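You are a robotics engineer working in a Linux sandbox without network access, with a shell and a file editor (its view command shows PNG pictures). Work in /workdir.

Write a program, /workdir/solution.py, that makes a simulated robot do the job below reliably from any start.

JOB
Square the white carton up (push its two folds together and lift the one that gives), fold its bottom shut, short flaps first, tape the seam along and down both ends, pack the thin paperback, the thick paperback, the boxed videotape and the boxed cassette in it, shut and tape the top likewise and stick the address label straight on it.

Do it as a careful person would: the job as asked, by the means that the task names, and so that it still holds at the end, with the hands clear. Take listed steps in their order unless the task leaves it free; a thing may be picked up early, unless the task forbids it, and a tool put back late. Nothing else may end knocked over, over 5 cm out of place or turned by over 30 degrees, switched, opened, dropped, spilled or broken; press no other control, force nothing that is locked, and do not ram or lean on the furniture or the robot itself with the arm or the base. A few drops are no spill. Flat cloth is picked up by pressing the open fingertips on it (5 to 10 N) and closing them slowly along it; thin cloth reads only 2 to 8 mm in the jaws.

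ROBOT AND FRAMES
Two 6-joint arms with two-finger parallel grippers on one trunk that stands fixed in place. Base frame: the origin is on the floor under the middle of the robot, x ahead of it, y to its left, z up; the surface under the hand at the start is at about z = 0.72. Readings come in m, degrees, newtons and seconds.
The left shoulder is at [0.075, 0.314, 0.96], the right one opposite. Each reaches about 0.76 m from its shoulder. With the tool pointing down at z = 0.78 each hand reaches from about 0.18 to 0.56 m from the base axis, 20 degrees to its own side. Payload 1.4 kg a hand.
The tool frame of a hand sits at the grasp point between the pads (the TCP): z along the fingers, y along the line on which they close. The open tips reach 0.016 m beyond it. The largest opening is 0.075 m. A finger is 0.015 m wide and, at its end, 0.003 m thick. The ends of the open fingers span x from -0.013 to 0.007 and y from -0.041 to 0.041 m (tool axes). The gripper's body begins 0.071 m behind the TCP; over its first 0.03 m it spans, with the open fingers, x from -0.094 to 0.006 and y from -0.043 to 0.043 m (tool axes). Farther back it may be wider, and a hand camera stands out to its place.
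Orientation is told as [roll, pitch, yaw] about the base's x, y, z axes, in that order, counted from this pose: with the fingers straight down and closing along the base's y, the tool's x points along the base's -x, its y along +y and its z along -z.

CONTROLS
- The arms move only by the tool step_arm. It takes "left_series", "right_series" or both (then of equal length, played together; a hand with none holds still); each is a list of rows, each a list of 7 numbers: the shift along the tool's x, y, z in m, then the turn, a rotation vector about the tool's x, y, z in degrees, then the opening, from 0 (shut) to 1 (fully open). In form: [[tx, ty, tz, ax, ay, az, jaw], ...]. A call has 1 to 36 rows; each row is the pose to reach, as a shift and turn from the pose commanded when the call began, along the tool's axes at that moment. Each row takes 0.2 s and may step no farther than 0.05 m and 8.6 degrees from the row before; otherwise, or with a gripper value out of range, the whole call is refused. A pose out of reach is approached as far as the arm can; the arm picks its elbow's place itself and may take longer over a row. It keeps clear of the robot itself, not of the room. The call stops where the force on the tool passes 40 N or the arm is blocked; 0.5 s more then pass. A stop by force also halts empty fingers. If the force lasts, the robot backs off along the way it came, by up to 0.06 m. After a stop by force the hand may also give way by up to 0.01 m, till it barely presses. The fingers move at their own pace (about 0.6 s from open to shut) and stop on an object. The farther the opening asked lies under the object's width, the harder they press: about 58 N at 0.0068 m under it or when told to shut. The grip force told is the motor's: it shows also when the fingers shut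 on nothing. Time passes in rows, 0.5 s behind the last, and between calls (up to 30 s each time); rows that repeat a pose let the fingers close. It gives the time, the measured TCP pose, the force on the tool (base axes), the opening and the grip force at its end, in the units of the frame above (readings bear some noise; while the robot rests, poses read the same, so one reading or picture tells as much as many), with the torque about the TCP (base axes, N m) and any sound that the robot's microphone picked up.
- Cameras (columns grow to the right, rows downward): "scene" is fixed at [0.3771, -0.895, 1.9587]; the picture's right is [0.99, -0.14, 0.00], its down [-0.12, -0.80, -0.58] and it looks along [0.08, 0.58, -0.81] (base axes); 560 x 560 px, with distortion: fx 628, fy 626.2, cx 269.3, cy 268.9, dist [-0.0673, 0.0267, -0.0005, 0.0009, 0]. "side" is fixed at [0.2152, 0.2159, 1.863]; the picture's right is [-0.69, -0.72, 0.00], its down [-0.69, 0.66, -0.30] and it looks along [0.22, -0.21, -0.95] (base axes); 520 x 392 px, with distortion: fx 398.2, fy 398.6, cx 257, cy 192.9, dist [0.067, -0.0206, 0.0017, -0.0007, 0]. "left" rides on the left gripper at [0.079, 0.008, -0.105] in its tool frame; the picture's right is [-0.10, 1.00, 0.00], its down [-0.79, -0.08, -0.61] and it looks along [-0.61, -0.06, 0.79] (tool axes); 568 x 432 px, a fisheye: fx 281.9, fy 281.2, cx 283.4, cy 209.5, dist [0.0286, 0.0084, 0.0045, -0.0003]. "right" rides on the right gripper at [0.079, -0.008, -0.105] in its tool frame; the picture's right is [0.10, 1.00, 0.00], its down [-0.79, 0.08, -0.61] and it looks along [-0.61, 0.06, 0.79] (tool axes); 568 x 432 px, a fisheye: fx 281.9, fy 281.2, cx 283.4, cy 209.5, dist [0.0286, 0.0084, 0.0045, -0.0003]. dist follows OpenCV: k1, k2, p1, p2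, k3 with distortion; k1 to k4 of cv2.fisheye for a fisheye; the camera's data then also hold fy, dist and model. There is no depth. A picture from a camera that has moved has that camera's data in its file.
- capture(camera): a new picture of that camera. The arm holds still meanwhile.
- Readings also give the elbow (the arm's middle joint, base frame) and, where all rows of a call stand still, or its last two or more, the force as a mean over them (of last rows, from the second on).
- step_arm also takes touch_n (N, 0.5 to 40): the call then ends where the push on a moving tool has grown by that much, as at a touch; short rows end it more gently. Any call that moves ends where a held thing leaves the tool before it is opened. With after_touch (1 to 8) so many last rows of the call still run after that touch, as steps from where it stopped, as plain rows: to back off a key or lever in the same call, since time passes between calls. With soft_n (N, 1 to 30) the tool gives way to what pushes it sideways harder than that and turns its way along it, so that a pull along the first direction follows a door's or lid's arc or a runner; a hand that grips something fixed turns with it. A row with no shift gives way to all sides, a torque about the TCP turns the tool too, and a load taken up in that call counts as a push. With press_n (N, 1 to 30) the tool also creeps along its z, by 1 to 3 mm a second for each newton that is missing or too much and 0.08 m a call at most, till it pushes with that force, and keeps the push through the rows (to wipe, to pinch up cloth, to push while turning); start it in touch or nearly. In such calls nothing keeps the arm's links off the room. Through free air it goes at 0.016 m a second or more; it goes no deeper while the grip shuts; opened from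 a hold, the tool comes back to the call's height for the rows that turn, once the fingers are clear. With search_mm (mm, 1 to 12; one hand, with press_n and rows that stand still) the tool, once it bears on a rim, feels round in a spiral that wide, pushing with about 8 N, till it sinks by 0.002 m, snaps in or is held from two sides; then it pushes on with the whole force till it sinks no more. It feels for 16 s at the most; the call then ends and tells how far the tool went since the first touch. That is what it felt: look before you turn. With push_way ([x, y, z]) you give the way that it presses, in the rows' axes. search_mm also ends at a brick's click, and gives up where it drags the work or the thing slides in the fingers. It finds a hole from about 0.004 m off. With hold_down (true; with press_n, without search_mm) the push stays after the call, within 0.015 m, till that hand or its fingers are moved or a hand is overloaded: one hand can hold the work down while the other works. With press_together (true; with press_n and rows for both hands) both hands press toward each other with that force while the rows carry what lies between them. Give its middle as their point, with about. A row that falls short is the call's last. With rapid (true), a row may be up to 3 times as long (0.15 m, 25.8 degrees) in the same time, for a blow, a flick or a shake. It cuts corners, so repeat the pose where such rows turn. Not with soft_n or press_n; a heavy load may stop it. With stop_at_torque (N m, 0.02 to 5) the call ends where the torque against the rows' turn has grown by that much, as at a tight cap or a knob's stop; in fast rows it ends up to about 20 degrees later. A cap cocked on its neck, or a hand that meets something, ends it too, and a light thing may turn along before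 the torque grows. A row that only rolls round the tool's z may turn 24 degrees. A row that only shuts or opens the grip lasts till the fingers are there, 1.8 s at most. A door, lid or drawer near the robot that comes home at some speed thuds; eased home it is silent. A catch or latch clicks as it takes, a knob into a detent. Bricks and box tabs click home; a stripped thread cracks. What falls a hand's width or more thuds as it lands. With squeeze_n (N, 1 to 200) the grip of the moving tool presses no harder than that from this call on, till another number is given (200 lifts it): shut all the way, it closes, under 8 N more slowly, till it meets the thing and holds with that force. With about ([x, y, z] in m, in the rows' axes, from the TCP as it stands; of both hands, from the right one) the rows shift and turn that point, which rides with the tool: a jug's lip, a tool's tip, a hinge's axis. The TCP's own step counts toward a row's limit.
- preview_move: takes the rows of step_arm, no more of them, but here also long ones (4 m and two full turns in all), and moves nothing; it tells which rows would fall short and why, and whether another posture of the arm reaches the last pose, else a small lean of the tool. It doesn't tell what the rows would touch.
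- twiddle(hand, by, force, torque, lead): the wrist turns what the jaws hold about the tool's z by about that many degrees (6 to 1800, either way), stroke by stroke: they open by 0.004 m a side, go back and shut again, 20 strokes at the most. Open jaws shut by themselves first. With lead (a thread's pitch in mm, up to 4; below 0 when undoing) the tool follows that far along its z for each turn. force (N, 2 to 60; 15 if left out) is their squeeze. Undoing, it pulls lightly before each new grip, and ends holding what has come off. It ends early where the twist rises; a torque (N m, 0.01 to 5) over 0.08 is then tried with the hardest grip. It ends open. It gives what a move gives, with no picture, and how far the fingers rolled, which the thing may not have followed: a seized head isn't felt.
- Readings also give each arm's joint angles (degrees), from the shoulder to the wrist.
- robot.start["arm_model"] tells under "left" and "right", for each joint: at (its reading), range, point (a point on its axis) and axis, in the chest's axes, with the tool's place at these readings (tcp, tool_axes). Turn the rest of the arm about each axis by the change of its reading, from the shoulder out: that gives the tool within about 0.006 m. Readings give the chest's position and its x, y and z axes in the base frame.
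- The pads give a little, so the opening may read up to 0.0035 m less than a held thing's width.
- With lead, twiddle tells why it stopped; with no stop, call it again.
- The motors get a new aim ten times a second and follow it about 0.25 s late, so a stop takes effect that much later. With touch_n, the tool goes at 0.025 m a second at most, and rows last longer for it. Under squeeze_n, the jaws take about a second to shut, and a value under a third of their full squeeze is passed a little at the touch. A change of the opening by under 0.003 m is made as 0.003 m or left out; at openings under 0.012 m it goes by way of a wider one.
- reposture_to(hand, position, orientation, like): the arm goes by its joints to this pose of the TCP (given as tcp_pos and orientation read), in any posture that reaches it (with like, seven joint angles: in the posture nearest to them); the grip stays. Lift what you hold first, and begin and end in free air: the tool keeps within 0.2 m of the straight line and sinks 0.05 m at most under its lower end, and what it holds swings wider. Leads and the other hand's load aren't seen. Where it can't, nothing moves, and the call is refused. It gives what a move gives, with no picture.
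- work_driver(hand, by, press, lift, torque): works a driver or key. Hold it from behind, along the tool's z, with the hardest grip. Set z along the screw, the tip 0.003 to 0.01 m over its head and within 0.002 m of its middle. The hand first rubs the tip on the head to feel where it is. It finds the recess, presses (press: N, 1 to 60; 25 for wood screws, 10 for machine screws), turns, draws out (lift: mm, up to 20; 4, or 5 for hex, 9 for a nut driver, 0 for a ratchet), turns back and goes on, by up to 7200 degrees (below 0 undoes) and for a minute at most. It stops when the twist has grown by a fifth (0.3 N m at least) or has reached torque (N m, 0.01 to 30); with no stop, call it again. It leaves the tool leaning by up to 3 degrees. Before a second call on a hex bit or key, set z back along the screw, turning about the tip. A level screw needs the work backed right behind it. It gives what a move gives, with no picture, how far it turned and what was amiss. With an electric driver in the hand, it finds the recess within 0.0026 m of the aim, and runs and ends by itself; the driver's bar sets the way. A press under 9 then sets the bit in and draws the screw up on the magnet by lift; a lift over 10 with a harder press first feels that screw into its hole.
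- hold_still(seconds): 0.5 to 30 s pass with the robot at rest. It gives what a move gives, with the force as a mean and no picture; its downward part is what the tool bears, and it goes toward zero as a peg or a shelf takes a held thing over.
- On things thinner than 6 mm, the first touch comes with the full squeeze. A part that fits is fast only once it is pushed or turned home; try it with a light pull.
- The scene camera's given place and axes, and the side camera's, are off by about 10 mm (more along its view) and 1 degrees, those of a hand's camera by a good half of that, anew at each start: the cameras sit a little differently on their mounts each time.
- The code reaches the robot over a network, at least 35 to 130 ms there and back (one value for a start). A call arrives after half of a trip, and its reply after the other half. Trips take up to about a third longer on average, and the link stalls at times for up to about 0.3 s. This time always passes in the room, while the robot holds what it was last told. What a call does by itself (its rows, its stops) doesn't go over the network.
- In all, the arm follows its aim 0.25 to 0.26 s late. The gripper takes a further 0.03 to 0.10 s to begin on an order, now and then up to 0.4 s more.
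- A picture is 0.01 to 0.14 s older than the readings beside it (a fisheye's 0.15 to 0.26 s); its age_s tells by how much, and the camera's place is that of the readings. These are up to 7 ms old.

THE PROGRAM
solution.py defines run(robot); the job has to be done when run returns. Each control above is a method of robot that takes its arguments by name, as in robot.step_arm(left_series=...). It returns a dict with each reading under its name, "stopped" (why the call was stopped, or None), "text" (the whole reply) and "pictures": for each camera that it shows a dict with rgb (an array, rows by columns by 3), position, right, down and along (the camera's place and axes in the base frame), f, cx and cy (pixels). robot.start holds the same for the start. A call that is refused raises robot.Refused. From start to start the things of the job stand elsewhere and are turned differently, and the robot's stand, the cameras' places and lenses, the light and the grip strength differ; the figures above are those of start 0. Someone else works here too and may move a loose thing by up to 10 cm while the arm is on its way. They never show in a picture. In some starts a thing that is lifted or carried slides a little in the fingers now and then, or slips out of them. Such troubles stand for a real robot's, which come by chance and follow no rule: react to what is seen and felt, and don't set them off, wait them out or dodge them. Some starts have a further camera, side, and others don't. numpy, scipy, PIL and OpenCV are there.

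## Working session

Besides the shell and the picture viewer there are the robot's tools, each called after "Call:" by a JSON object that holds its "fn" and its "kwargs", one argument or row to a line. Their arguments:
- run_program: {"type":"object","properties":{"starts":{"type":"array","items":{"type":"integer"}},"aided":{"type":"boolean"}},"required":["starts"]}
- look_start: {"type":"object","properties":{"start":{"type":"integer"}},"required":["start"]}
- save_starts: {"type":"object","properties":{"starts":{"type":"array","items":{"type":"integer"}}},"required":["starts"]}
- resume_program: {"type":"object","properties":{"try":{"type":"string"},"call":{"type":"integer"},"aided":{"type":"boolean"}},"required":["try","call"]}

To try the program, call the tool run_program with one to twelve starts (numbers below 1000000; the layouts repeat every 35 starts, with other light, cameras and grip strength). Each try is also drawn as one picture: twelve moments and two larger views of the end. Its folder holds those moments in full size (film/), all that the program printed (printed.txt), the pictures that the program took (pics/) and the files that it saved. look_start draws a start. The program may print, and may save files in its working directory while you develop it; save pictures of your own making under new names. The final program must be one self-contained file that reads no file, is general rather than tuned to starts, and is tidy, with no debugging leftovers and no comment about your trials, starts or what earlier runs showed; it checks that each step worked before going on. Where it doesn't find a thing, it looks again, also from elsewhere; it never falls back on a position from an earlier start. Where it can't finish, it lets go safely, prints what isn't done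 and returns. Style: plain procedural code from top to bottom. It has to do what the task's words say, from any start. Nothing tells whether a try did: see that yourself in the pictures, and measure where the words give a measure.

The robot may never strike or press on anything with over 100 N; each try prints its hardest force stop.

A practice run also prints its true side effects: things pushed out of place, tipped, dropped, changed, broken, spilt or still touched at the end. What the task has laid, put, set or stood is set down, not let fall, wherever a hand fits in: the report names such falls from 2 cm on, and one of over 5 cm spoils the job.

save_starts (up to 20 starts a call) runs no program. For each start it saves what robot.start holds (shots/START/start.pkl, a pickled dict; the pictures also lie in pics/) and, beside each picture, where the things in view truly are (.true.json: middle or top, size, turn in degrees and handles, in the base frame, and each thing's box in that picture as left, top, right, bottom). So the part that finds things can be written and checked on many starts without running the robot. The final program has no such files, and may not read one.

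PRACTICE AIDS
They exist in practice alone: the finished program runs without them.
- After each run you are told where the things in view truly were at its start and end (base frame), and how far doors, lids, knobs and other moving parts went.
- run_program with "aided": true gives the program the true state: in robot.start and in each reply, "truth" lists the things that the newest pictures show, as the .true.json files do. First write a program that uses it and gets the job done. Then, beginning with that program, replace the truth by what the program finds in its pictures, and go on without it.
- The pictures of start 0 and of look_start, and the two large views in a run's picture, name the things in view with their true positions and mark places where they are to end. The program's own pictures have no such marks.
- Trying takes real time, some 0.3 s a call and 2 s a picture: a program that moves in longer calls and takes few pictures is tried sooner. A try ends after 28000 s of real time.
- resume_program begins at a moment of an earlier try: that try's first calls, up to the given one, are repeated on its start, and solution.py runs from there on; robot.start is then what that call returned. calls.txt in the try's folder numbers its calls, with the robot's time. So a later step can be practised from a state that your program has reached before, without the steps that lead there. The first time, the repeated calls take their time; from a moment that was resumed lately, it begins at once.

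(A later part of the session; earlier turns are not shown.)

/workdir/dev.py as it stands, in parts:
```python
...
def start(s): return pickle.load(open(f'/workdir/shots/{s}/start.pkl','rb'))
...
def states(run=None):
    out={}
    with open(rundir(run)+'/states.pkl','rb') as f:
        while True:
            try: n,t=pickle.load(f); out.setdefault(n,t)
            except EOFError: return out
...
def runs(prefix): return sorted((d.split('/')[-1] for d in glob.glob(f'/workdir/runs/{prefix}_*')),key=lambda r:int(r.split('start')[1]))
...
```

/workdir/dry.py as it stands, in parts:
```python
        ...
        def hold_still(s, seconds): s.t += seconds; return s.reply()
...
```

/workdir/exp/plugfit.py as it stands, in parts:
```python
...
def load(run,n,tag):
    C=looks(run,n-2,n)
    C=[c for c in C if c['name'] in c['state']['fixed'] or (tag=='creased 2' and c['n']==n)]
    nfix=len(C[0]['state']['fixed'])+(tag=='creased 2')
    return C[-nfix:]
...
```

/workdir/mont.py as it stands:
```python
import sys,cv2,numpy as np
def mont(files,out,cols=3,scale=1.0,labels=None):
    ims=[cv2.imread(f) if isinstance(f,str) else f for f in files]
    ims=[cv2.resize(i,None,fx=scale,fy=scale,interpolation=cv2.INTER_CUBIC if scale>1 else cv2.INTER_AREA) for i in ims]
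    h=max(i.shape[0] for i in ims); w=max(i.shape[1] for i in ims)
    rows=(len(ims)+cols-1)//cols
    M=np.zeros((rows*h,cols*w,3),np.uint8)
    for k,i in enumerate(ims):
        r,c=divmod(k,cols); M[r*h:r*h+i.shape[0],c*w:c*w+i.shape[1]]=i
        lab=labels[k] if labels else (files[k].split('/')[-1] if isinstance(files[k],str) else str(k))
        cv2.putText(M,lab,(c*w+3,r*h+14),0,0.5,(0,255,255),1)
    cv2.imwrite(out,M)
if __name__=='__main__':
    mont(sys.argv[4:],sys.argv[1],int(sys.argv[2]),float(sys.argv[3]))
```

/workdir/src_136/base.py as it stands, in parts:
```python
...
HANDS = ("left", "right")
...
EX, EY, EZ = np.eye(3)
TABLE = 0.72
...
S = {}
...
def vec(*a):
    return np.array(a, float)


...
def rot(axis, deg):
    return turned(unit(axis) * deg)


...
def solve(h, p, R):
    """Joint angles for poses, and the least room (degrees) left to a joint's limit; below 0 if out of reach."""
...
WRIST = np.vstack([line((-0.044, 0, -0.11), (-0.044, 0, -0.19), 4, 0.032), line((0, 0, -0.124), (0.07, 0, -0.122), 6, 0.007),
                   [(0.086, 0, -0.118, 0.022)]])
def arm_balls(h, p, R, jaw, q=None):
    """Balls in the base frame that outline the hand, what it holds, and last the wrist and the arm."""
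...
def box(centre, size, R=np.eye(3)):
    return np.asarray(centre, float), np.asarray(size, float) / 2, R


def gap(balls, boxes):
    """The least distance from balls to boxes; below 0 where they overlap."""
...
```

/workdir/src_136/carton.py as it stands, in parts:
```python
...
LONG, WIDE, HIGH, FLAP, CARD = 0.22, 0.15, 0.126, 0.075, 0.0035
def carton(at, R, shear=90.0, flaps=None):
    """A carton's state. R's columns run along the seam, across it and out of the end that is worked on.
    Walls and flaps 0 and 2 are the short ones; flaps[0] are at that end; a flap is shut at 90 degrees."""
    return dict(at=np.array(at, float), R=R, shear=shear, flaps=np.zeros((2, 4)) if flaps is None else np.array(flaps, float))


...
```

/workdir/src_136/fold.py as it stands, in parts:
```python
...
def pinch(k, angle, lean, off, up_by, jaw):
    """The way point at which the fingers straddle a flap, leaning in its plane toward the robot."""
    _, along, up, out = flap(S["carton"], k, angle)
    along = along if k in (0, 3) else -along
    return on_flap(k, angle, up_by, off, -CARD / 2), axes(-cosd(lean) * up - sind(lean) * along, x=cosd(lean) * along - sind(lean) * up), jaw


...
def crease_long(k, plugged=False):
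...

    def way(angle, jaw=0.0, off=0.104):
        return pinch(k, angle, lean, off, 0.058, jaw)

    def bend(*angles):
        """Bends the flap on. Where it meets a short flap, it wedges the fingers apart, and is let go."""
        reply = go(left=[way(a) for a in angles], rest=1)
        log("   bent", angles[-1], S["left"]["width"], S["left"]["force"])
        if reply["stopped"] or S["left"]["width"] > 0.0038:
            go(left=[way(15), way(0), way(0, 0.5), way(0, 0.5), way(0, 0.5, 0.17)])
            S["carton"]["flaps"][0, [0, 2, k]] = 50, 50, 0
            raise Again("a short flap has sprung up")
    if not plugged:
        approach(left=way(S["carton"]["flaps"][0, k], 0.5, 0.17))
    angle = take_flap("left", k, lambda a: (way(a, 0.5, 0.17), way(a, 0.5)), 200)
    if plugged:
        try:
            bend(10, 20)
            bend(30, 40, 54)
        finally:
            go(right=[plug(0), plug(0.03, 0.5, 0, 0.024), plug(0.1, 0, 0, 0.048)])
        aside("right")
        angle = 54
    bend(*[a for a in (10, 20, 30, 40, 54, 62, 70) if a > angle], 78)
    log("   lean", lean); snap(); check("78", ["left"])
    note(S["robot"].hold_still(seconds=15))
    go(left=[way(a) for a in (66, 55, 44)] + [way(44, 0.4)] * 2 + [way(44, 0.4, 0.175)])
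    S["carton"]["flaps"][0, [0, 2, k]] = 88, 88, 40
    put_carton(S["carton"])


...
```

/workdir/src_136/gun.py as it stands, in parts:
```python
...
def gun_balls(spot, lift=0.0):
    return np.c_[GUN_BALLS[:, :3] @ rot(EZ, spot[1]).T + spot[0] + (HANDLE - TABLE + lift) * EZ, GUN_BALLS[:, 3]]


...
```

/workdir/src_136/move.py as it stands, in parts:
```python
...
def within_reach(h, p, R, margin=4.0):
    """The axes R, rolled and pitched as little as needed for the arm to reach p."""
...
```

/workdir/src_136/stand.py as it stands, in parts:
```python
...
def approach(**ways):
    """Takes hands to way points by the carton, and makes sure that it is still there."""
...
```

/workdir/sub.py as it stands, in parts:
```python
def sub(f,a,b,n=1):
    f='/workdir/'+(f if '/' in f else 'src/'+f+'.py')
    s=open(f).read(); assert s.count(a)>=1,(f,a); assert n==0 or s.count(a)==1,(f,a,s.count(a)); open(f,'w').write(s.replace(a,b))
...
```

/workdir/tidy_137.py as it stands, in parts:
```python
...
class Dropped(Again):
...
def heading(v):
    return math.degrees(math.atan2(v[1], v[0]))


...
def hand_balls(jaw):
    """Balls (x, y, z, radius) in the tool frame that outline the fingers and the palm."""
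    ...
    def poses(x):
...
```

View /workdir/v/a.png

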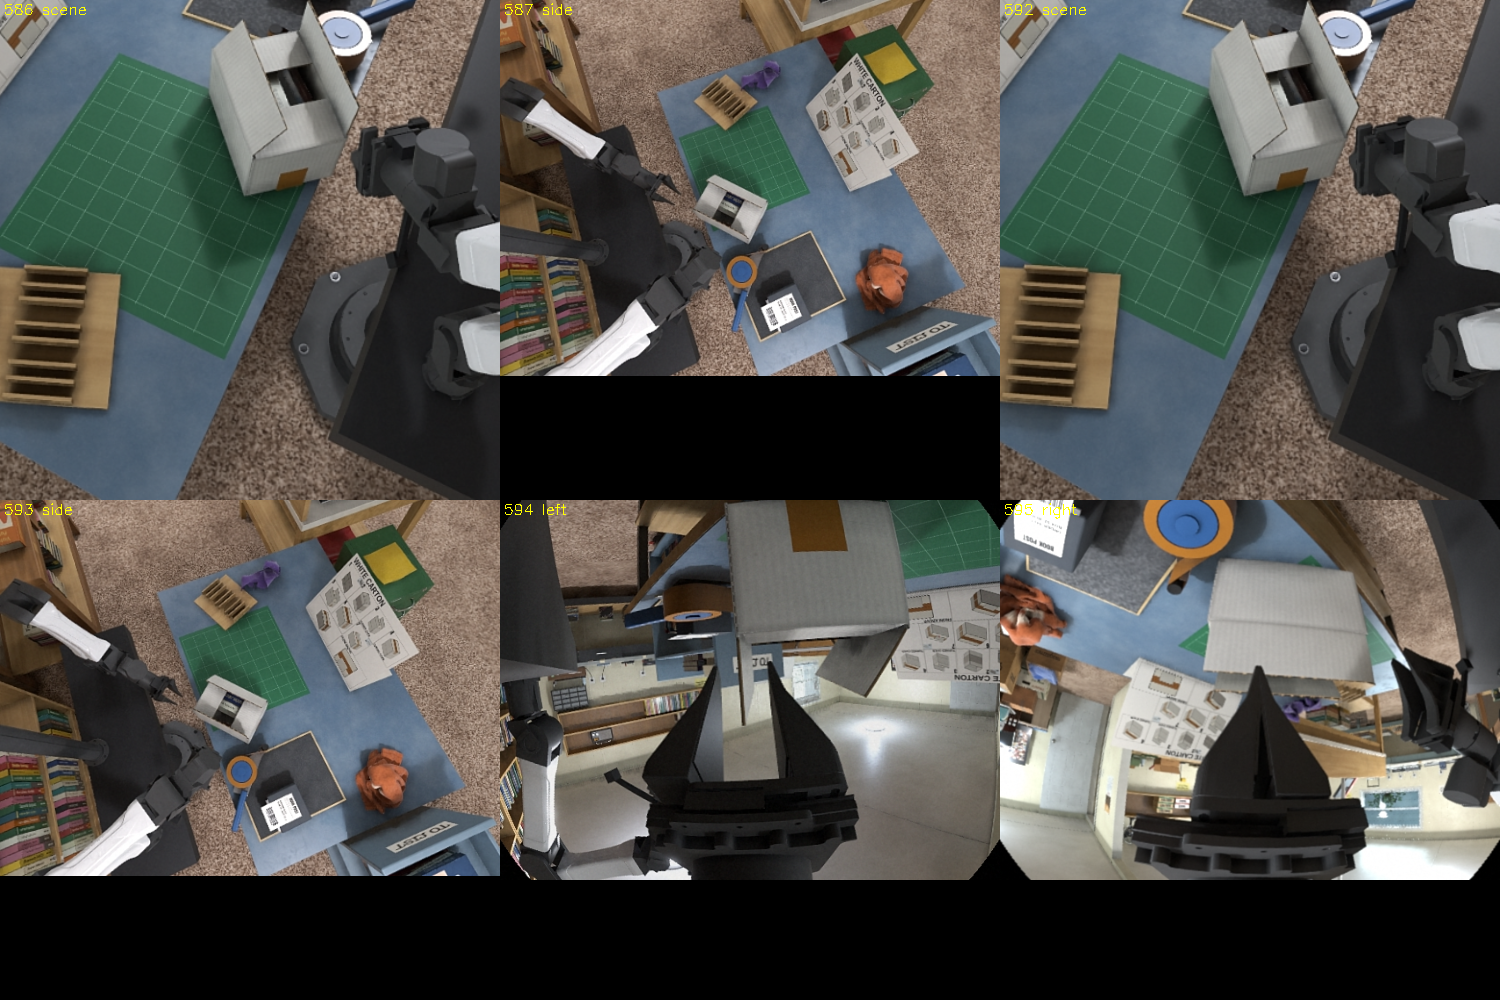

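```bash
cd /workdir && sed -n 1,60p dev.py | cut -c1-190; sed -n '/^def room_to_tape/,/^def /p' src/tape.py; sed -n '/^def flap(/,/^def /p' src/carton.py; grep -n "^LONG\|^FLAP\|^CARD" src/*.py
```

```text
import pickle,glob,sys,json,time
for _n in open('/workdir/src/ORDER').read().split(): exec(compile(open(f'/workdir/src/{_n}.py').read(),f'/workdir/src/{_n}.py','exec'))
np.set_printoptions(precision=4, suppress=True, linewidth=200)
sys.path.insert(0,'/workdir')
from mont import mont
def start(s): return pickle.load(open(f'/workdir/shots/{s}/start.pkl','rb'))
def rundir(run=None):
    if not run: return sorted(glob.glob('/workdir/runs/*'))[-1]
    return (glob.glob('/workdir/runs/'+run) or glob.glob('/workdir/runs/'+run+'_*'))[0]
def looks(run=None,lo=0,hi=99999):
    out=[]
    for f in sorted(glob.glob(rundir(run)+'/look_*.pkl')):
        if lo<=int(f.split('_')[-2])<=hi:
            d=pickle.load(open(f,'rb')); c=d['cam']; c.update(rgb=cv2.imdecode(c['rgb'],1),truth=d['truth'],n=d['n'],state=d['state']); out.append(c)
    return out
def states(run=None):
    out={}
    with open(rundir(run)+'/states.pkl','rb') as f:
        while True:
            try: n,t=pickle.load(f); out.setdefault(n,t)
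            except EOFError: return out
def bgr(i): return np.ascontiguousarray(i[...,::-1])
def true_things(s):
    out={}
    for f in sorted(glob.glob(f'/workdir/shots/{s}/pics/*.true.json')):
        for t in json.load(open(f))['things']: out[t['name']]=t
    return out
def sheet(ims,cols,name='a',scale=1):
    ims=list(ims); ims+=[0*ims[0]]*(-len(ims)%cols)
    im=np.vstack([np.hstack(ims[k:k+cols]) for k in range(0,len(ims),cols)])
    cv2.imwrite(f'/workdir/v/{name}.png',cv2.resize(im,None,fx=scale,fy=scale,interpolation=cv2.INTER_AREA if scale<1 else cv2.INTER_CUBIC))
load_arms(start(9))
for _h in HANDS: S[_h].update(load=[],weight=None)
def surveys(*runs):
    DS=pickle.load(open('/workdir/old/survey060.pkl','rb')) if not runs else {}
    for d in sorted(sum([glob.glob(f'/workdir/runs/{r}_*/survey.pkl') for r in runs or ['*']],[])):
        run=d.split('/')[-2]; s=int(run.split('start')[1])
        if s in DS: continue
        C=looks(run)[:18]
        for c,(a,R) in zip(C,pickle.load(open(d,'rb'))): c['at'],c['R']=a,R
        DS[s]=C
    for C in DS.values():
        for c in C: c.setdefault('name',c.get('hand'))
    return DS
LAYOUTS=pickle.load(open('/workdir/old/layouts.pkl','rb'))
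def draw(cam,c,kind=None):
    im=bgr(cam['rgb']).copy() if kind is None else cv2.cvtColor(np.uint8(card_paint(cam)*255),cv2.COLOR_GRAY2BGR)
    im[cam['hidden']>0]//=2
    w,n=outline(cam,c); px=project(cam,rims(c).reshape(-1,3))
    for p in px[w]: cv2.circle(im,(int(p[0]*16),int(p[1]*16)),16,(0,0,255),-1,shift=4)
    return im

def setup(s):
    """room from the truth of a layout"""
    S.clear(); load_arms(start(s)); T=LAYOUTS[s]
    S["room"]={"table": [box((0.6, 0, TABLE - 0.05), (0.75, 2, 0.1))], "trunk": [box((-0.035, 0, 0.665), (0.41, 0.92, 0.41))]}
    flat=lambda p: vec(p[0],p[1],TABLE)
    l=T['address label']; lab=(flat(l['centre']),(l['yaw']+180)%180-90); put('label',lab)
    put('board',(beside(lab,0.065,0.068),lab[1])); put('gun',(beside(S['board'],-0.094,0.053),lab[1]+2))
    a,b=vec(*T['thin paperback']['centre']),vec(*T['boxed cassette']['centre']); rack=(flat((a+b)/2),math.degrees(math.atan2(*(b-a)[1::-1]))-90); put('rack',rack)
def room_to_tape(c):
    """The least room that the right arm with the gun would have by a carton: to it, in its joints and to the left arm."""
    kept, S["carton"] = S["carton"], c
    hold, gun, walls = arm_balls("left", *side_hold(-14 * EZ)), gun_load(*TAPING_GRIP), panels(c)
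    taking = np.vstack([arm_balls("right", *over_gun(S["parking"], TAPING_GRIP, lift, 0.64)) for lift in (0, 0.07)])
    least = min(gap(taking, walls) - 0.012, gap(gun_balls(S["parking"]), walls))
    for point in ((-0.175, -0.045, -59), (0.14, -0.014, 56), (ON_WALL, -0.055, 56)):
        p, R, _ = gun_way(*point, TAPING_GRIP)
        balls = np.vstack([arm_balls("right", p, R, 0.3), np.c_[p + gun[:, :3] @ R.T, gun[:, 3]]])
        least = min(least, solve("right", p, R)[1] / 700, between(hold, balls))
    S["carton"] = kept
    return least


def fetch_gun():
def flap(c, k, angle, end=0):
    """The middle of a flap's hinge, and the directions along the hinge, up the flap and out of its outer face."""
    middle, along, out = wall(c, k)
    u = c["R"][:, 2] * (1, -1)[end]
    hinge = middle + u * (HIGH / 2 - (CARD, 0)[k % 2])
    return hinge, along, cosd(angle) * u - sind(angle) * out, cosd(angle) * out + sind(angle) * u


def panels(c):
src/carton.py:5:LONG, WIDE, HIGH, FLAP, CARD = 0.22, 0.15, 0.126, 0.075, 0.0035
```

```bash
cd /workdir && cat > exp/trunk.py <<'E'
exec(open('/workdir/dev.py').read())
T=[box((-0.035, 0, 0.665), (0.41, 0.92, 0.41))]
def g(h,w): return gap(arm_balls(h,*w)[:-14],T)
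for x,y,az in ((0.426,-0.02,131),(0.44,-0.03,130),(0.435,-0.04,135),(0.42,-0.03,140),(0.41,-0.03,135),(0.42,0.0,135),(0.42,-0.06,135),(0.41,-0.06,142)):
    S['carton']=carton(vec(x,y,TABLE+CARD+HIGH/2),rot(EZ,az),90,np.zeros((2,4)))
    k=1
    lean = next((lean for lean in (76, 73, 70) if solve("left", *pinch(k, 78, lean, 0.104, 0.058, 0)[:2])[1] > 0), 67)
    w=pinch(1,0,lean,0.17,0.058,0.5)
    print(x,y,az,lean,'cam',np.round(w[0]+w[1]@vec(0.079,0.008,-0.105),3),'gaps',[[round(1000*g('left',pinch(1,a,lean,off,0.058,0.5))) for a in (-30,0,20,44)] for off in (0.17,0.15,0.135,0.104)])
# how near the hands' wrists came to the trunk in past dev runs
for run in runs('136')+runs('133'):
    st=states(run); best=[]
    for n,s in st.items():
        for h in HANDS:
            if 'p' in s[h]:
                b=np.c_[s[h]['p']+WRIST[:,:3]@s[h]['R'].T,WRIST[:,3]]
                best.append((round(1000*gap(b,T)),n,h[0],round(float(np.linalg.norm(s[h]['force'])))))
    print(run,sorted(best)[:4])
E
python3 exp/trunk.py
```

```text
0.426 -0.02 131 67 cam [0.179 0.159 0.876] gaps [[-22, -18, -18, -15], [-22, -14, -9, -2], [-15, -5, 1, 8], [5, 15, 21, 28]]
0.44 -0.03 130 67 cam [0.196 0.154 0.876] gaps [[-21, -11, -5, 2], [-8, 2, 8, 15], [2, 11, 18, 25], [22, 31, 38, 45]]
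0.435 -0.04 135 67 cam [0.176 0.122 0.876] gaps [[-22, -18, -18, -19], [-22, -16, -11, -5], [-16, -7, -1, 5], [6, 15, 21, 27]]
0.42 -0.03 140 67 cam [0.148 0.109 0.876] gaps [[-22, -18, -18, -23], [-22, -18, -18, -23], [-22, -18, -18, -22], [-18, -9, -4, 2]]
0.41 -0.03 135 67 cam [0.151 0.132 0.876] gaps [[-22, -18, -18, -23], [-22, -18, -18, -23], [-22, -18, -18, -20], [-19, -10, -4, 2]]
0.42 0.0 135 67 cam [0.161 0.162 0.876] gaps [[-22, -18, -18, -23], [-22, -18, -18, -20], [-22, -18, -15, -10], [-9, 0, 6, 12]]
0.42 -0.06 135 67 cam [0.161 0.102 0.876] gaps [[-22, -18, -18, -23], [-22, -18, -18, -20], [-22, -18, -15, -10], [-9, 0, 6, 12]]
0.41 -0.06 142 67 cam [0.133 0.069 0.876] gaps [[-22, -18, -18, -23], [-22, -18, -18, -23], [-22, -18, -18, -23], [-22, -18, -17, -12]]
136_start180 [(-16, 668, 'l', 4), (-16, 669, 'l', 4), (-16, 670, 'l', 4), (-16, 671, 'l', 4)]
136_start181 [(-15, 632, 'l', 3), (-15, 633, 'l', 3), (-15, 634, 'l', 3), (-15, 635, 'l', 3)]
136_start182 [(2, 626, 'l', 1), (2, 627, 'l', 1), (2, 628, 'l', 1), (2, 629, 'l', 1)]
136_start183 [(7, 816, 'r', 4), (7, 817, 'r', 4), (7, 818, 'r', 4), (8, 663, 'l', 2)]
136_start206 [(3, 361, 'l', 3), (5, 362, 'l', 3), (5, 363, 'l', 3), (5, 364, 'l', 3)]
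136_start207 [(-2, 591, 'l', 2), (-2, 592, 'l', 2), (-2, 593, 'l', 2), (-2, 594, 'l', 2)]
136_start208 [(1, 625, 'l', 4), (1, 626, 'l', 4), (1, 627, 'l', 4), (1, 628, 'l', 4)]
136_start209 [(-2, 599, 'l', 3), (-2, 600, 'l', 3), (-2, 601, 'l', 3), (-2, 602, 'l', 3)]
136_start212 [(-17, 607, 'l', 2), (-17, 608, 'l', 2), (-17, 609, 'l', 2), (-17, 610, 'l', 2)]
136_start214 [(0, 602, 'l', 4), (0, 603, 'l', 4), (0, 604, 'l', 4), (0, 605, 'l', 4)]
136_start235 [(-5, 216, 'l', 3), (-2, 604, 'l', 3), (-2, 605, 'l', 3), (-2, 606, 'l', 3)]
136_start239 [(-17, 641, 'l', 2), (-17, 642, 'l', 2), (-17, 643, 'l', 2), (-17, 644, 'l', 2)]
133_start170 [(5, 584, 'l', 2), (5, 585, 'l', 2), (5, 586, 'l', 2), (5, 587, 'l', 2)]
133_start171 [(-8, 348, 'l', 2), (-7, 349, 'l', 3), (-7, 350, 'l', 3), (-7, 351, 'l', 3)]
133_start172 [(-2, 559, 'l', 2), (-2, 560, 'l', 2), (-2, 561, 'l', 2), (-2, 562, 'l', 2)]
133_start173 [(-2, 610, 'l', 4), (-2, 611, 'l', 4), (-2, 612, 'l', 4), (-2, 613, 'l', 4)]
133_start174 [(-3, 573, 'l', 3), (-3, 574, 'l', 3), (-3, 575, 'l', 3), (-3, 576, 'l', 3)]
133_start175 [(-1, 587, 'l', 3), (-1, 588, 'l', 3), (-1, 589, 'l', 3), (-1, 590, 'l', 3)]
133_start176 [(1, 582, 'l', 3), (1, 583, 'l', 3), (1, 584, 'l', 3), (1, 585, 'l', 3)]
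133_start177 [(90, 36, 'r', 8), (93, 53, 'r', 8), (96, 36, 'l', 10), (98, 48, 'r', 6)]
133_start178 [(-2, 576, 'l', 2), (-2, 577, 'l', 2), (-2, 578, 'l', 2), (-2, 579, 'l', 2)]
133_start179 [(1, 333, 'l', 5), (1, 334, 'l', 5), (5, 332, 'l', 6), (10, 849, 'r', 4)]
133_start200 [(1, 657, 'l', 3), (1, 658, 'l', 3), (1, 659, 'l', 3), (1, 660, 'l', 3)]
133_start204 [(-17, 625, 'l', 2), (-17, 626, 'l', 2), (-17, 627, 'l', 2), (-17, 628, 'l', 2)]
```

```bash
cd /workdir && cat > solution.py <<'E'
def run(robot):
    print(robot.start["text"][:1500])
    robot.capture(camera="scene"); robot.capture(camera="right")
    r = robot.hold_still(seconds=0.5)
    print(r["text"][:700])
E
```

```text
(no output)
```

Call:
{"fn": "resume_program", "kwargs": {
  "try": "138_start199",
  "call": 563
}}

```text
start 199: the program ran to its end; ended at 860 s after 3 calls; force stops 1, the hardest at 47 N; side effects: none; picture: runs/139_start199/film.png
truly, at the start (base frame, m): white carton middle [0.514, 0.162, 0.722], turned -71.0 degrees; thin paperback middle [0.615, 0.389, 0.782], turned 113.0 degrees; white carton inside top [0.46, 0.144, 0.798], turned -71.0 degrees; thick paperback middle [0.593, 0.44, 0.783], turned 113.0 degrees; boxed videotape middle [0.57, 0.495, 0.78], turned 113.0 degrees; boxed cassette middle [0.549, 0.544, 0.763], turned 113.0 degrees; address label middle [0.455, -0.408, 0.803], turned -88.0 degrees; white carton back bottom flap middle [0.466, -0.013, 0.731], turned to 0.0 degrees (shut 90.0, open 0.0); white carton front bottom flap middle [0.418, 0.13, 0.722], turned to 0.0 degrees (shut 90.0, open 0.0); white carton left bottom flap middle [0.411, 0.164, 0.728], turned to 0.0 degrees (shut 90.0, open 0.0); white carton back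 wall middle [0.562, 0.02, 0.731], turned to 178.0 degrees (shut 90.0, open 0.0); white carton left wall middle [0.503, 0.195, 0.728], turned to 2.0 degrees (shut 90.0, open 0.0); blue tape gun middle [0.515, -0.264, 0.757], turned 4.0 degrees
truly, at the end (base frame, m): white carton middle [0.485, 0.031, 0.785], turned -49.0 degrees; thin paperback middle [0.479, 0.004, 0.781], turned -57.0 degrees; white carton inside top [0.426, -0.019, 0.728], turned -49.0 degrees; thick paperback middle [0.46, -0.012, 0.782], turned -57.0 degrees; boxed videotape middle [0.433, -0.029, 0.78], turned -61.0 degrees; boxed cassette middle [0.413, -0.094, 0.762], turned -51.0 degrees; address label middle [0.455, -0.408, 0.803], turned -88.0 degrees; white carton left top flap middle [0.378, 0.037, 0.847], turned to 85.8 degrees (shut 90.0, open 0.0); white carton left wall middle [0.353, 0.065, 0.785], turned to 89.8 degrees (shut 90.0, open 0.0); white carton back top flap middle [0.368, -0.07, 0.886], turned to -1.4 degrees (shut 90.0, open 0.0); white carton back wall middle [0.368, -0.069, 0.785], turned to 90.2 degrees (shut 90.0, open 0.0); white carton left bottom flap middle [0.378, 0.037, 0.725], turned to 89.7 degrees (shut 90.0, open 0.0); white carton front top flap middle [0.467, 0.016, 0.878], turned to 37.9 degrees (shut 90.0, open 0.0); white carton back bottom flap middle [0.397, -0.045, 0.722], turned to 90.0 degrees (shut 90.0, open 0.0); blue tape gun middle [0.365, -0.276, 0.757], turned 52.0 degrees; white carton right top flap middle [0.475, -0.075, 0.847], turned to 85.5 degrees (shut 90.0, open 0.0)
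truly, parts that move: white carton back bottom flap turns from 90 (shut) to 0 (open) degrees: 0 at the start, -20 to 90.3 on the way, 90 at the end; white carton front bottom flap turns from 90 (shut) to 0 (open) degrees: 0 at the start, -5.7 to 90.3 on the way, 90 at the end; white carton left bottom flap turns from 90 (shut) to 0 (open) degrees: 0 at the start, -0.7 to 105.4 on the way, 89.7 at the end; white carton back wall turns from 90 (shut) to 0 (open) degrees: 178 at the start, 45 to 178 on the way, 90.2 at the end; white carton left wall turns from 90 (shut) to 0 (open) degrees: 2 at the start, 2 to 135 on the way, 89.8 at the end; white carton left top flap turns from 90 (shut) to 0 (open) degrees: 0 at the start, -0.2 to 94.1 on the way, 85.8 at the end; white carton front top flap turns from 90 (shut) to 0 (open) degrees: 0 at the start, -16.8 to 70.5 on the way, 37.9 at the end; white carton back top flap turns from 90 (shut) to 0 (open) degrees: 0 at the start, -3.1 to 4.6 on the way, -1.4 at the end
time: 858.7
left_tcp_pos: [0.2576, 0.0612, 0.8981]
left_orientation: [3.5, -64.3, -51.9]
left_wrist_force: [-1.7, 2.4, 19.9]
left_wrist_torque: [2.79, 2.39, 0.02]
left_width: 0.0374
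left_grasp_force: 0.1
left_joint angles: [52.4, -22.3, 0.0, 166.2, -28.2, 93.9, 0.2]
left_elbow: [0.0109, 0.3641, 1.2041]
right_tcp_pos: [0.2961, -0.2066, 0.9915]
right_orientation: [0.6, -26.3, 40.2]
right_wrist_force: [0.2, 0.1, 0.4]
right_wrist_torque: [-0.04, 0.0, -0.04]
right_width: 0.0
right_grasp_force: 19.6
right_joint angles: [18.4, -17.6, 0.0, 117.7, 55.5, 80.0, -19.7]
right_elbow: [0.0032, -0.319, 1.212]
left joints allow a turn about the tool's z of: [100.0, -100.0]
chest position: [-0.0, 0.0, 0.9601]
chest axes: [[1.0, 0.0, 0.0], [0.0, 1.0, 0.0], [0.0, 0.0, 1.0]]
stops so far: 1, the hardest at 47 N
stopped in row 4 (left hand): the force on the tool passed its limit at 47 N (the readings are from after the stop) (hand on the robot's body); the commanded pose is now the measured one
time: 859.9
left_tcp_pos: [0.2574, 0.061, 0.8982]
left_orientation: [3.5, -64.3, -52.0]
left_wrist_force: [-2.0, 1.8, 18.5]
left_mean force: [-1.36, 2.05, 17.75]
left_wrist_torque: [2.54, 2.26, 0.01]
left_width: 0.0374
left_grasp_force: 0.1
left_joint angles: [52.5, -22.3, 0.0, 166.2, -28.2, 93.9, 0.2]
left_elbow: [0.0109, 0.3641, 1.2041]
right_tcp_pos: [0.2961, -0.2065, 0.9915]
right_orientation: [0.6, -26.3, 40.2]
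right_wrist_force: [-0.6, 0.1, 0.2]
right_mean force: [0.03, 0.09, 0.0]
right_wrist_torque: [0.02, 0.03, -0.04]
right_width: 0.0
right_grasp_force: 20.2
right_joint angles: [18.4, -17.6, 0.0, 117.7, 55.5, 80.0, -19.7]
right_elbow: [0.0032, -0.319, 1.212]
chest position: [-0.0, 0.
```

```bash
cd /workdir && cp tidy_137.py solution.py && cat > exp/trunk2.py <<'E'
exec(open('/workdir/dev.py').read())
import collections
T=[box((-0.035, 0, 0.665), (0.41, 0.92, 0.41))]
by=collections.defaultdict(list); poses=[]
for run in runs('136')+runs('133')+runs('129'):
    try: st=states(run)
    except Exception: continue
    worst={}
    for n,s in st.items():
        k=len(s.get('done',[]))
        for h in HANDS:
            if 'p' in s[h]:
                b=np.vstack([hand_balls(0.5),WRIST]); b=np.c_[s[h]['p']+b[:,:3]@s[h]['R'].T,b[:,3]]
                g=gap(b,T)
                if g<worst.get((k,h),(1,))[0]: worst[k,h]=(g,s.get('carton'))
    for key,(g,c) in worst.items():
        by[key].append(round(1000*g))
        if key[1]=='left' and g<0.03 and c is not None and c['R'][2,2]>0.9: poses.append((key[0],c['at'],heading(c['R'][:,0])))
for key in sorted(by):
    if min(by[key])<25: print(key,sorted(by[key])[:14])
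pickle.dump(poses,open('/tmp/poses.pkl','wb'))
P=np.array([[*a[:2],z] for k,a,z in poses]); print(len(P),P.min(0),P.max(0),np.median(P,0))
E
python3 exp/trunk2.py; python3 - <<'E'
exec(open('/workdir/dev.py').read())
print(S['left']['range'])
E
```

```text
(1, 'left') [3, 9, 10, 10, 16, 17, 46, 57, 65, 87, 91, 91, 96, 98]
(1, 'right') [18, 21, 21, 24, 27, 27, 32, 35, 36, 38, 39, 40, 40, 40]
(2, 'left') [22, 24, 27, 27, 29, 31, 31, 32, 33, 34, 34, 34, 35, 36]
(3, 'left') [14, 30, 150, 158, 159, 159, 159, 159, 159, 159, 160, 160, 160, 161]
(5, 'left') [-5, 9, 11, 12, 12, 15, 15, 16, 16, 16, 16, 17, 17, 17]
(6, 'left') [-7, 13, 14, 15, 16, 16, 17, 20, 22, 22, 30, 31, 32, 34]
(6, 'right') [8, 15, 16, 18, 18, 19, 19, 20, 22, 26, 27, 38, 38, 38]
(7, 'left') [-15, -14, -8, -4, -1, 0, 0, 1, 3, 3, 5, 6, 6, 6]
(10, 'left') [14, 76, 126, 132, 139, 139, 142, 144, 144, 161, 163, 163, 163, 163]
(11, 'left') [11, 83, 124, 127, 135, 138, 148, 148, 150, 150, 157, 157, 158, 159]
(12, 'left') [15, 20, 22, 22, 22, 44, 66, 73, 76, 81, 84, 85, 88, 105]
(13, 'left') [17, 20, 157, 161, 161, 162, 162, 163, 163, 163, 163, 163, 163, 164]
(14, 'left') [24, 25, 25, 27, 27, 28, 29, 30, 33, 33, 34, 34, 35, 35]
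(15, 'left') [-17, -17, -17, -16, -15, -15, -15, -14, -6, -3, -2, -2, -2, -2]
(16, 'left') [-17, -16, -11, -10, -9, -9, -8, -6, 4, 6, 6, 8, 8, 8]
(16, 'right') [1, 14, 15, 16, 18, 19, 20, 21, 24, 27, 27, 27, 28, 29]
(17, 'right') [19, 20, 23, 23, 24, 24, 26, 31, 36, 37, 40, 40, 41, 41]
(18, 'left') [9, 9, 9, 10, 10, 10, 10, 11, 11, 11, 11, 12, 12, 13]
(18, 'right') [6, 6, 7, 7, 7, 8, 8, 8, 9, 9, 10, 10, 10, 10]
180 [  0.4172  -0.0917 122.468 ] [  0.4679   0.0279 147.4226] [  0.451   -0.0292 133.4103]
[[-148.  173.]
 [ -88.  118.]
 [   2.  175.]
 [ -88.   88.]
 [   2.  178.]
 [-118.  118.]]
```

```bash
cd /workdir && cat > exp/trunk3.py <<'E'
exec(open('/workdir/dev.py').read())
T=[box((-0.035, 0, 0.665), (0.41, 0.92, 0.41))]
B=np.vstack([hand_balls(0.5),WRIST]); nh=len(hand_balls(0.5))
for run in runs('136')+runs('133')+runs('129'):
    try: st=states(run)
    except Exception: continue
    worst={}
    for n,s in st.items():
        k=len(s.get('done',[]))
        if k not in (1,6,7,16): continue
        for h in HANDS:
            if 'p' in s[h]:
                b=np.c_[s[h]['p']+B[:,:3]@s[h]['R'].T,B[:,3]]
                g=gap(b,T)
                if g<worst.get((k,h),(0.002,))[0]:
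                    i=int(np.argmin([gap(x[None],T) for x in b]))
                    worst[k,h]=(g,n,i-nh,b[i,:3].round(3),s[h]['R'][:,2].round(2),round(s[h]['jaw'],2),s[h]['force'].round())
    for key,w in worst.items(): print(run[:3]+run[9:],key,round(1000*w[0]),*w[1:])
E
python3 exp/trunk3.py; sed -n '/^def side_hold/,/^def /p' src/tape.py
```

```text
136180 (6, 'left') -7 239 10 [0.183 0.013 0.877] [ 0.75  0.13 -0.65] 0 [1. 0. 2.]
136180 (7, 'left') -15 372 10 [0.177 0.094 0.847] [ 0.83  0.29 -0.48] 0 [1. 0. 2.]
136180 (16, 'left') -6 679 10 [0.186 0.17  0.866] [ 0.48 -0.83 -0.3 ] 0.4 [ 2. -0. -2.]
136181 (16, 'left') -10 643 10 [0.182 0.168 0.87 ] [ 0.51 -0.81 -0.28] 0.4 [ 1. -2. -2.]
136181 (16, 'right') 1 685 -15 [ 0.187 -0.373  0.829] [ 0.03  0.03 -1.  ] 0 [ 2. -2.  0.]
136212 (16, 'left') -11 618 10 [0.181 0.163 0.869] [ 0.48 -0.82 -0.31] 0.4 [ 2. -2. -2.]
136235 (7, 'left') 0 360 10 [0.192 0.009 0.776] [ 0.96  0.28 -0.07] 0 [-1.  1.  2.]
136239 (7, 'left') 0 384 10 [0.192 0.02  0.782] [ 0.94  0.32 -0.13] 0 [1. 3. 2.]
136239 (16, 'left') -8 652 10 [0.184 0.164 0.868] [ 0.48 -0.82 -0.29] 0.4 [ 2. -2. -2.]
133171 (7, 'left') -8 348 10 [0.184 0.025 0.802] [ 0.91  0.32 -0.26] 0 [ 0. -0.  2.]
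133179 (7, 'left') 1 334 10 [0.193 0.006 0.873] [ 0.92  0.38 -0.1 ] 0.25 [-1. -5. -2.]
133204 (16, 'left') -9 636 10 [0.183 0.165 0.864] [ 0.46 -0.84 -0.3 ] 0.4 [ 2. -2. -0.]
129136 (7, 'left') -1 354 10 [ 0.191 -0.003  0.784] [ 0.94  0.3  -0.17] 0 [0. 2. 2.]
129145 (16, 'left') -9 646 10 [0.183 0.17  0.87 ] [ 0.48 -0.83 -0.3 ] 0.4 [ 2. -2. -2.]
129148 (7, 'left') -14 466 10 [0.178 0.014 0.829] [ 0.83  0.44 -0.35] 0 [-0. -0.  3.]
129148 (16, 'left') -17 733 10 [0.175 0.162 0.871] [ 0.49 -0.82 -0.29] 0.4 [ 3. -1. -3.]
129150 (7, 'left') -4 330 10 [0.188 0.005 0.781] [ 0.95  0.29 -0.14] 0 [0. 2. 2.]
129155 (16, 'left') -16 639 10 [0.176 0.159 0.869] [ 0.47 -0.83 -0.31] 0.4 [ 2. -1. -1.]
def side_hold(force, above=0.0, jaw=0.0):
    """The left hand bearing on the far long flap, clear of the gun's track."""
    R = axes(S["carton"]["R"] @ rot(EZ, 150) @ vec(sind(68), 0, -cosd(68)), x=-EZ) @ rot(EZ, -79)
    return leaning("left", finger(rim_at(0.085, -0.062, CARD + above), R, jaw), force)


def room_to_tape(c):
```

```bash
cd /workdir && cat > exp/trunk4.py <<'E'
exec(open('/workdir/dev.py').read())
T=[box((-0.035, 0, 0.665), (0.41, 0.92, 0.41))]
poses=[(a,z) for k,a,z in pickle.load(open('/tmp/poses.pkl','rb')) if k==15]+[(vec(0.426,-0.019,0),131),(vec(0.41,-0.03,0),135),(vec(0.42,-0.03,0),143)]
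def g(w): return gap(arm_balls('left',w[0],within_reach('left',*w[:2]),w[2]),T)
for a,az in poses:
    S['carton']=carton(vec(a[0],a[1],TABLE+CARD+HIGH/2),rot(EZ,az),90,np.zeros((2,4))); k=1
    lean = next((lean for lean in (76, 73, 70) if solve("left", *pinch(k, 78, lean, 0.104, 0.058, 0)[:2])[1] > 0), 67)
    out=[]
    for ang in (0,44):
        old=pinch(1,ang,lean,0.17,0.058,0.5); there=pinch(1,ang,lean,0.104,0.058,0.5)
        ups=(0.058, 0.068, 0.078, 0.088)
        up=max(ups,key=lambda u:min(g(pinch(1,ang,lean,0.17,u,0.5)),0.012)); new=pinch(1,ang,lean,0.17,up,0.5)
        path=min(g((new[0]+t*(there[0]-new[0]),new[1],0.5)) for t in np.linspace(0,1,7))
        out.append(f"old {1000*g(old):4.0f} up {up} path {1000*path:4.0f} grip {1000*g(there):4.0f} room {solve('left',*old[:2])[1]:5.1f}>{solve('left',*new[:2])[1]:5.1f}")
    if g(pinch(1,0,lean,0.17,0.058,0.5))<-0.004: print(np.round(a[:2],3),round(az),lean,' | '.join(out))
E
python3 exp/trunk4.py
```

```text
[ 0.453 -0.008] 136 67 old  -15 up 0.088 path   10 grip   31 room  10.9> 15.6 | old   -4 up 0.088 path   16 grip   44 room   9.6> 13.8
[0.454 0.002] 138 67 old  -17 up 0.088 path    8 grip   29 room  10.3> 15.1 | old   -8 up 0.088 path   13 grip   41 room   8.0> 12.1
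[ 0.448 -0.013] 136 67 old  -18 up 0.088 path    7 grip   26 room  11.1> 15.8 | old   -9 up 0.088 path   12 grip   38 room   8.8> 12.9
[ 0.451 -0.013] 136 67 old  -16 up 0.088 path    9 grip   30 room  11.4> 16.1 | old   -6 up 0.088 path   15 grip   42 room   9.6> 13.6
[ 0.451 -0.017] 135 67 old  -15 up 0.088 path   10 grip   31 room  11.6> 16.2 | old   -4 up 0.088 path   17 grip   43 room  10.3> 14.3
[ 0.449 -0.009] 136 67 old  -17 up 0.088 path    9 grip   28 room  10.5> 15.3 | old   -7 up 0.088 path   14 grip   40 room   9.0> 13.2
[ 0.447 -0.011] 137 67 old  -18 up 0.088 path    6 grip   23 room  11.2> 15.9 | old  -13 up 0.088 path    9 grip   35 room   7.7> 11.6
[ 0.45  -0.031] 132 67 old   -6 up 0.088 path   15 grip   37 room  12.4> 16.9 | old    6 up 0.068 path   12 grip   48 room  13.6> 14.9
[ 0.445 -0.024] 135 67 old  -18 up 0.088 path    7 grip   25 room  12.0> 16.6 | old   -9 up 0.088 path   12 grip   37 room   9.6> 13.5
[ 0.426 -0.019] 131 67 old  -18 up 0.088 path    2 grip   15 room   7.9> 13.0 | old  -15 up 0.088 path    8 grip   28 room   8.4> 13.1
[ 0.41 -0.03] 135 67 old  -18 up 0.088 path  -12 grip  -10 room  10.0> 14.9 | old  -18 up 0.088 path   -9 grip    2 room   3.0>  6.8
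[ 0.42 -0.03] 143 67 old  -18 up 0.088 path  -14 grip  -14 room  16.9> 21.2 | old  -16 up 0.088 path  -15 grip   -4 room   2.1>  4.3
```

```bash
cd /workdir && python3 - <<'E'
exec(open('sub.py').read())
sub('fold','''    def way(angle, jaw=0.0, off=0.104):
        return pinch(k, angle, lean, off, 0.058, jaw)
''','''    def way(angle, jaw=0.0):
        return pinch(k, angle, lean, 0.104, 0.058, jaw)

    def before(angle, jaw):
        """The way point off the flap's end, raised till the hand's camera is clear of the robot's stand."""
        ways = [pinch(k, angle, lean, 0.173, up_by, jaw) for up_by in (0.058, 0.068, 0.078, 0.088)]
        return max(ways, key=lambda w: min(gap(arm_balls("left", *w), S["room"]["trunk"]), 0.015))
''')
sub('fold','way(0, 0.5), way(0, 0.5), way(0, 0.5, 0.17)])','way(0, 0.5), way(0, 0.5), before(0, 0.5)])')
sub('fold','approach(left=way(S["carton"]["flaps"][0, k], 0.5, 0.17))','approach(left=before(S["carton"]["flaps"][0, k], 0.5))')
sub('fold','lambda a: (way(a, 0.5, 0.17), way(a, 0.5))','lambda a: (before(a, 0.5), way(a, 0.5))')
sub('fold','[way(44, 0.4, 0.175)])','[before(44, 0.4)])')
sub('tape','''    """The least room that the right arm with the gun would have by a carton: to it, in its joints and to the left arm."""''',
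'''    """The least room by a carton: of the right arm with the gun to it, in its joints and to the left arm, and of the left
    hand at the near flap to the robot's stand."""''')
sub('tape','''    least = min(gap(taking, walls) - 0.012, gap(gun_balls(S["parking"]), walls))
''','''    creasing = arm_balls("left", *pinch(1, 0, 67, 0.104, 0.058, 0.5))
    least = min(gap(taking, walls) - 0.012, gap(gun_balls(S["parking"]), walls), gap(creasing, S["room"]["trunk"]) + 0.012)
''')
E
python3 - <<'E'
exec(open('/workdir/dev.py').read())
T=[box((-0.035, 0, 0.665), (0.41, 0.92, 0.41))]
out=[]
for k,a,az in pickle.load(open('/tmp/poses.pkl','rb')):
    if k in (15,16):
        S['carton']=carton(vec(a[0],a[1],TABLE+CARD+HIGH/2),rot(EZ,az),90,np.zeros((2,4)))
        out.append(round(1000*(gap(arm_balls("left", *pinch(1, 0, 67, 0.104, 0.058, 0.5)),T)+0.012)))
print(sorted(out)[:20])
E
python3 final.py && grep -n "0\.17" solution.py | head; cat src/tape.py | sed -n '/^def fetch_gun/,$p'
```

```text
[35, 35, 37, 37, 38, 38, 40, 40, 41, 41, 42, 42, 43, 43, 43, 43, 49, 49, 51, 51]
unused: [] debug left: set()
2368 lines
715:ITEMS = {"thin paperback": dict(size=(0.176, 0.02, 0.108), slot=-0.084, paint=("pale", -1.0), weight=2.0, depth=0.022, lane=(-0.02, -0.03, 0.008, -0.002, 0)),
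716:         "thick paperback": dict(size=(0.178, 0.03, 0.11), slot=-0.028, paint=("blue", 1.0), weight=3.0, depth=0.022, lane=(0.012, -0.03, 0.008, -0.002, 0)),
931:    S["room"]["far"] = [box((x + 0.105, y, TABLE + 0.17), (0.2, 0.05, 0.34)) for x, y in zip(far, ys) if x < 0.85]
1067:                         finger(middle + 0.17 * d + 0.15 * EZ, fold_axes(yaw, LEANS[1], pitch), 0.2, 1))[k]
1396:    go(left=before(x, 0), right=(S["right"]["aim"][0] + vec(0, -0.17, 0.04),), step=0.015, rest=1)
1524:        ways = [pinch(k, angle, lean, 0.173, up_by, jaw) for up_by in (0.058, 0.068, 0.078, 0.088)]
1633:    starts = [(x, y, yaw) for x, y in ((-0.19, -0.03), (-0.19, 0.0), (-0.17, 0.02)) for yaw in (35, 50, 65, 80)]
1818:    for point in ((-0.175, -0.045, -59), (0.14, -0.014, 56), (ON_WALL, -0.055, 56)):
1836:            travel("right", gun_way(-0.175, -0.045, -59), rest=1)
2314:    go(right=[held(-0.044, 0.011, 0.17)] * 3 + [held(-0.09, 0.014, 0.17)] + [held(-0.09, 0.014)] * 3 + [leaning("right", held(-0.09, 0.002), -10 * EZ)], step=0.008)
def fetch_gun():
    """Brings the gun to the carton's far end; if it slides or tips in the fingers on the way, it is laid down and taken anew."""
    def held_well():
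        see_gun()
        at, R = S["grip"]
        return abs(at[0] - TAPING_GRIP[0][0]) < 0.013 and np.linalg.norm(rotvec(R @ TAPING_GRIP[1].T)) < 10
    for _ in range(4):
        take_gun(TAPING_GRIP)
        go(right=over_gun(S["gun"], S["grip"], 0.1), step=0.02, rest=1)
        if held_well():
            travel("right", gun_way(-0.175, -0.045, -59), rest=1)
            if held_well():
                return
        park_held_gun()
    raise Trouble("the tape gun doesn't stay in the fingers")


def tape_far_end():
    held, seam = S["carton"], S["carton"]["R"][:, 0]
    watch(); check("fetched")
    if apart(held, S["carton"], 0.012, 5):
        raise Again("the carton was moved")
    put_carton(held)
    S["trim"], S["hold"] = np.zeros(3), on_both(90, -18 * EZ)
    roll((-0.145, -0.055, -59, 0, 0))
    for push in (4, 6, 8):
        roll((-ON_WALL, -0.055, -59, 0, 0), (-ON_WALL, -0.055, -59, push, 0), hold=[S["hold"], on_both(90, -18 * EZ + (1 - push) * seam)])
        if "rip" in roll((-ON_WALL, -0.025, -59, push, 0)):
            break
        roll((-ON_WALL - 0.004, -0.025, -59, 0, 0), (-ON_WALL - 0.004, -0.055, -59, 0, 0), hold=[on_both(90, -18 * EZ)])
    roll((-ON_WALL, 0.003, -58, push - 1, 0))
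    roll((-0.135, 0.008, -56, 0, 0), (-0.13, 0.03, -40, 0, 0), (-0.102, 0.033, 0, 0, 0), hold=[on_both(90, -18 * EZ)], step=0.015)


def tape_along():
    """Rolls along the seam; half way, the left hand moves from the seam to the side."""
    for d in (-0.1, -0.092, -0.084):
        roll((d, 0.033, 0, 0, 0), (d, ON_TOP, 0, 0, 0), (d, ON_TOP, 0, 0, -5))
        if roller_now()[0] > -0.112:
            break
        roll((-0.125, 0.035, 0, 0, 0))
    for d in (-0.07, -0.03, 0.015):
        roll((d, ON_TOP, 3, 0, -6))
    go(left=[on_both(90, 0 * EZ, 0.01, 0.085), on_both(90, 0 * EZ, 0.035, 0.13)])
    travel("left", side_hold(0 * EZ, 0.035))
    S["hold"] = side_hold(-14 * EZ)
    go(left=[side_hold(0 * EZ, 0.004), S["hold"]], step=0.012, rest=1)
    watch(); check("hold", ["left"]); mark("hold")
    for d, slant, push in ((0.06, 12, 6), (0.11, 20, 4.5)):
        roll((d, ON_TOP, slant, 0, -push))


def tape_near_end():
    """Rolls down the near end, and tips the gun till its blade cuts the tape."""
    roll((0.112, 0.028, 24, 0, 0), (0.138, 0.022, 42, 0, 0), (0.14, -0.014, 56, 0, 0), step=0.015)
    roll((ON_WALL, -0.014, 56, 0, 0), (ON_WALL, -0.014, 56, -4, 0), hold=[S["hold"], side_hold(-14 * EZ + 2.5 * S["carton"]["R"][:, 0])])
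    for z in (-0.035, -0.055):
        roll((ON_WALL, z, 56, -4, 0))
    for slant in (28, 20, 12):
        heard = roll((ON_WALL, -0.055, slant + 16, -3, 0), (ON_WALL, -0.055, slant, -3, 0))
        heard += roll((0.145, -0.055, slant, 0, 0), hold=[side_hold(-14 * EZ)])
        if "snap" in heard:
            break
    roll((0.15, -0.045, 30, 0, 0), (0.145, 0.04, 20, 0, 0), (-0.04, 0.08, 0, 0, 0), step=0.02)
    free = side_hold(0 * EZ, 0.012, 0.1)
    go(left=[side_hold(0 * EZ, 0.004), free, moved(free, 0.03 * (EZ - 2 * free[1][:, 2]))], step=0.015)


def brown(cams, points, out):
    """The part of some points on a face of the carton, of those in view, at which tape shows; None if they are hidden."""
    shown = seen = np.zeros(len(points), bool)
    across = vec(-0.05, 0, 0.05)[:, None] * S["carton"]["R"][:, 1]
    for cam in cams:
        values, clear = sample(cam, paint(cam, "warm"), project(cam, points[:, None] + across))
        clear = clear.all(1) & (unit(cam["at"] - points[0]) @ out > 0.2)
        shown, seen = shown | clear & (values[:, 1] - values[:, ::2].min(1) > 0.3), seen | clear
    return shown.sum() / seen.sum() if seen.mean() > 0.5 else None


def tape_shows():
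    """Whether the pictures show tape along the seam and down both ends; a hand goes to look at an end that is hidden."""
    seam, _, up = S["carton"]["R"].T
    parts = [brown(S["cams"], np.array([rim_at(d, 0, CARD) for d in np.linspace(-0.1, 0.1, 21)]), up)]
    for side, h, sideways in ((-1, "right", 58), (1, "left", 0)):
        points = np.array([rim_at(side * (LONG / 2 + CARD), 0, z) for z in np.linspace(-0.036, -0.008, 8)])
        parts.append(brown(S["cams"], points, side * seam))
        if parts[-1] is None:
            parts[-1] = brown([view(h, points[0], sideways, 0.26)], points, side * seam)
            aside(h)
    log("   brown", parts)
    return all(part is None or part > 0.7 for part in parts)


def tape_seam():
    """Lays one strip up the far end, along the seam and down the near end."""
    park_gun(); mark("parked")
    hold_shut(); mark("held")
    fetch_gun()
    tape_far_end()
    S["heard"] = ""
    tape_along()
    torn = "snap" in S["heard"]
    tape_near_end()
    park_held_gun()
    locate(); check("off")
    if torn or S["carton"]["flaps"][0, 1::2].min() < 70 or not tape_shows():
        raise Again("the tape doesn't lie along the seam and down both ends")
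```

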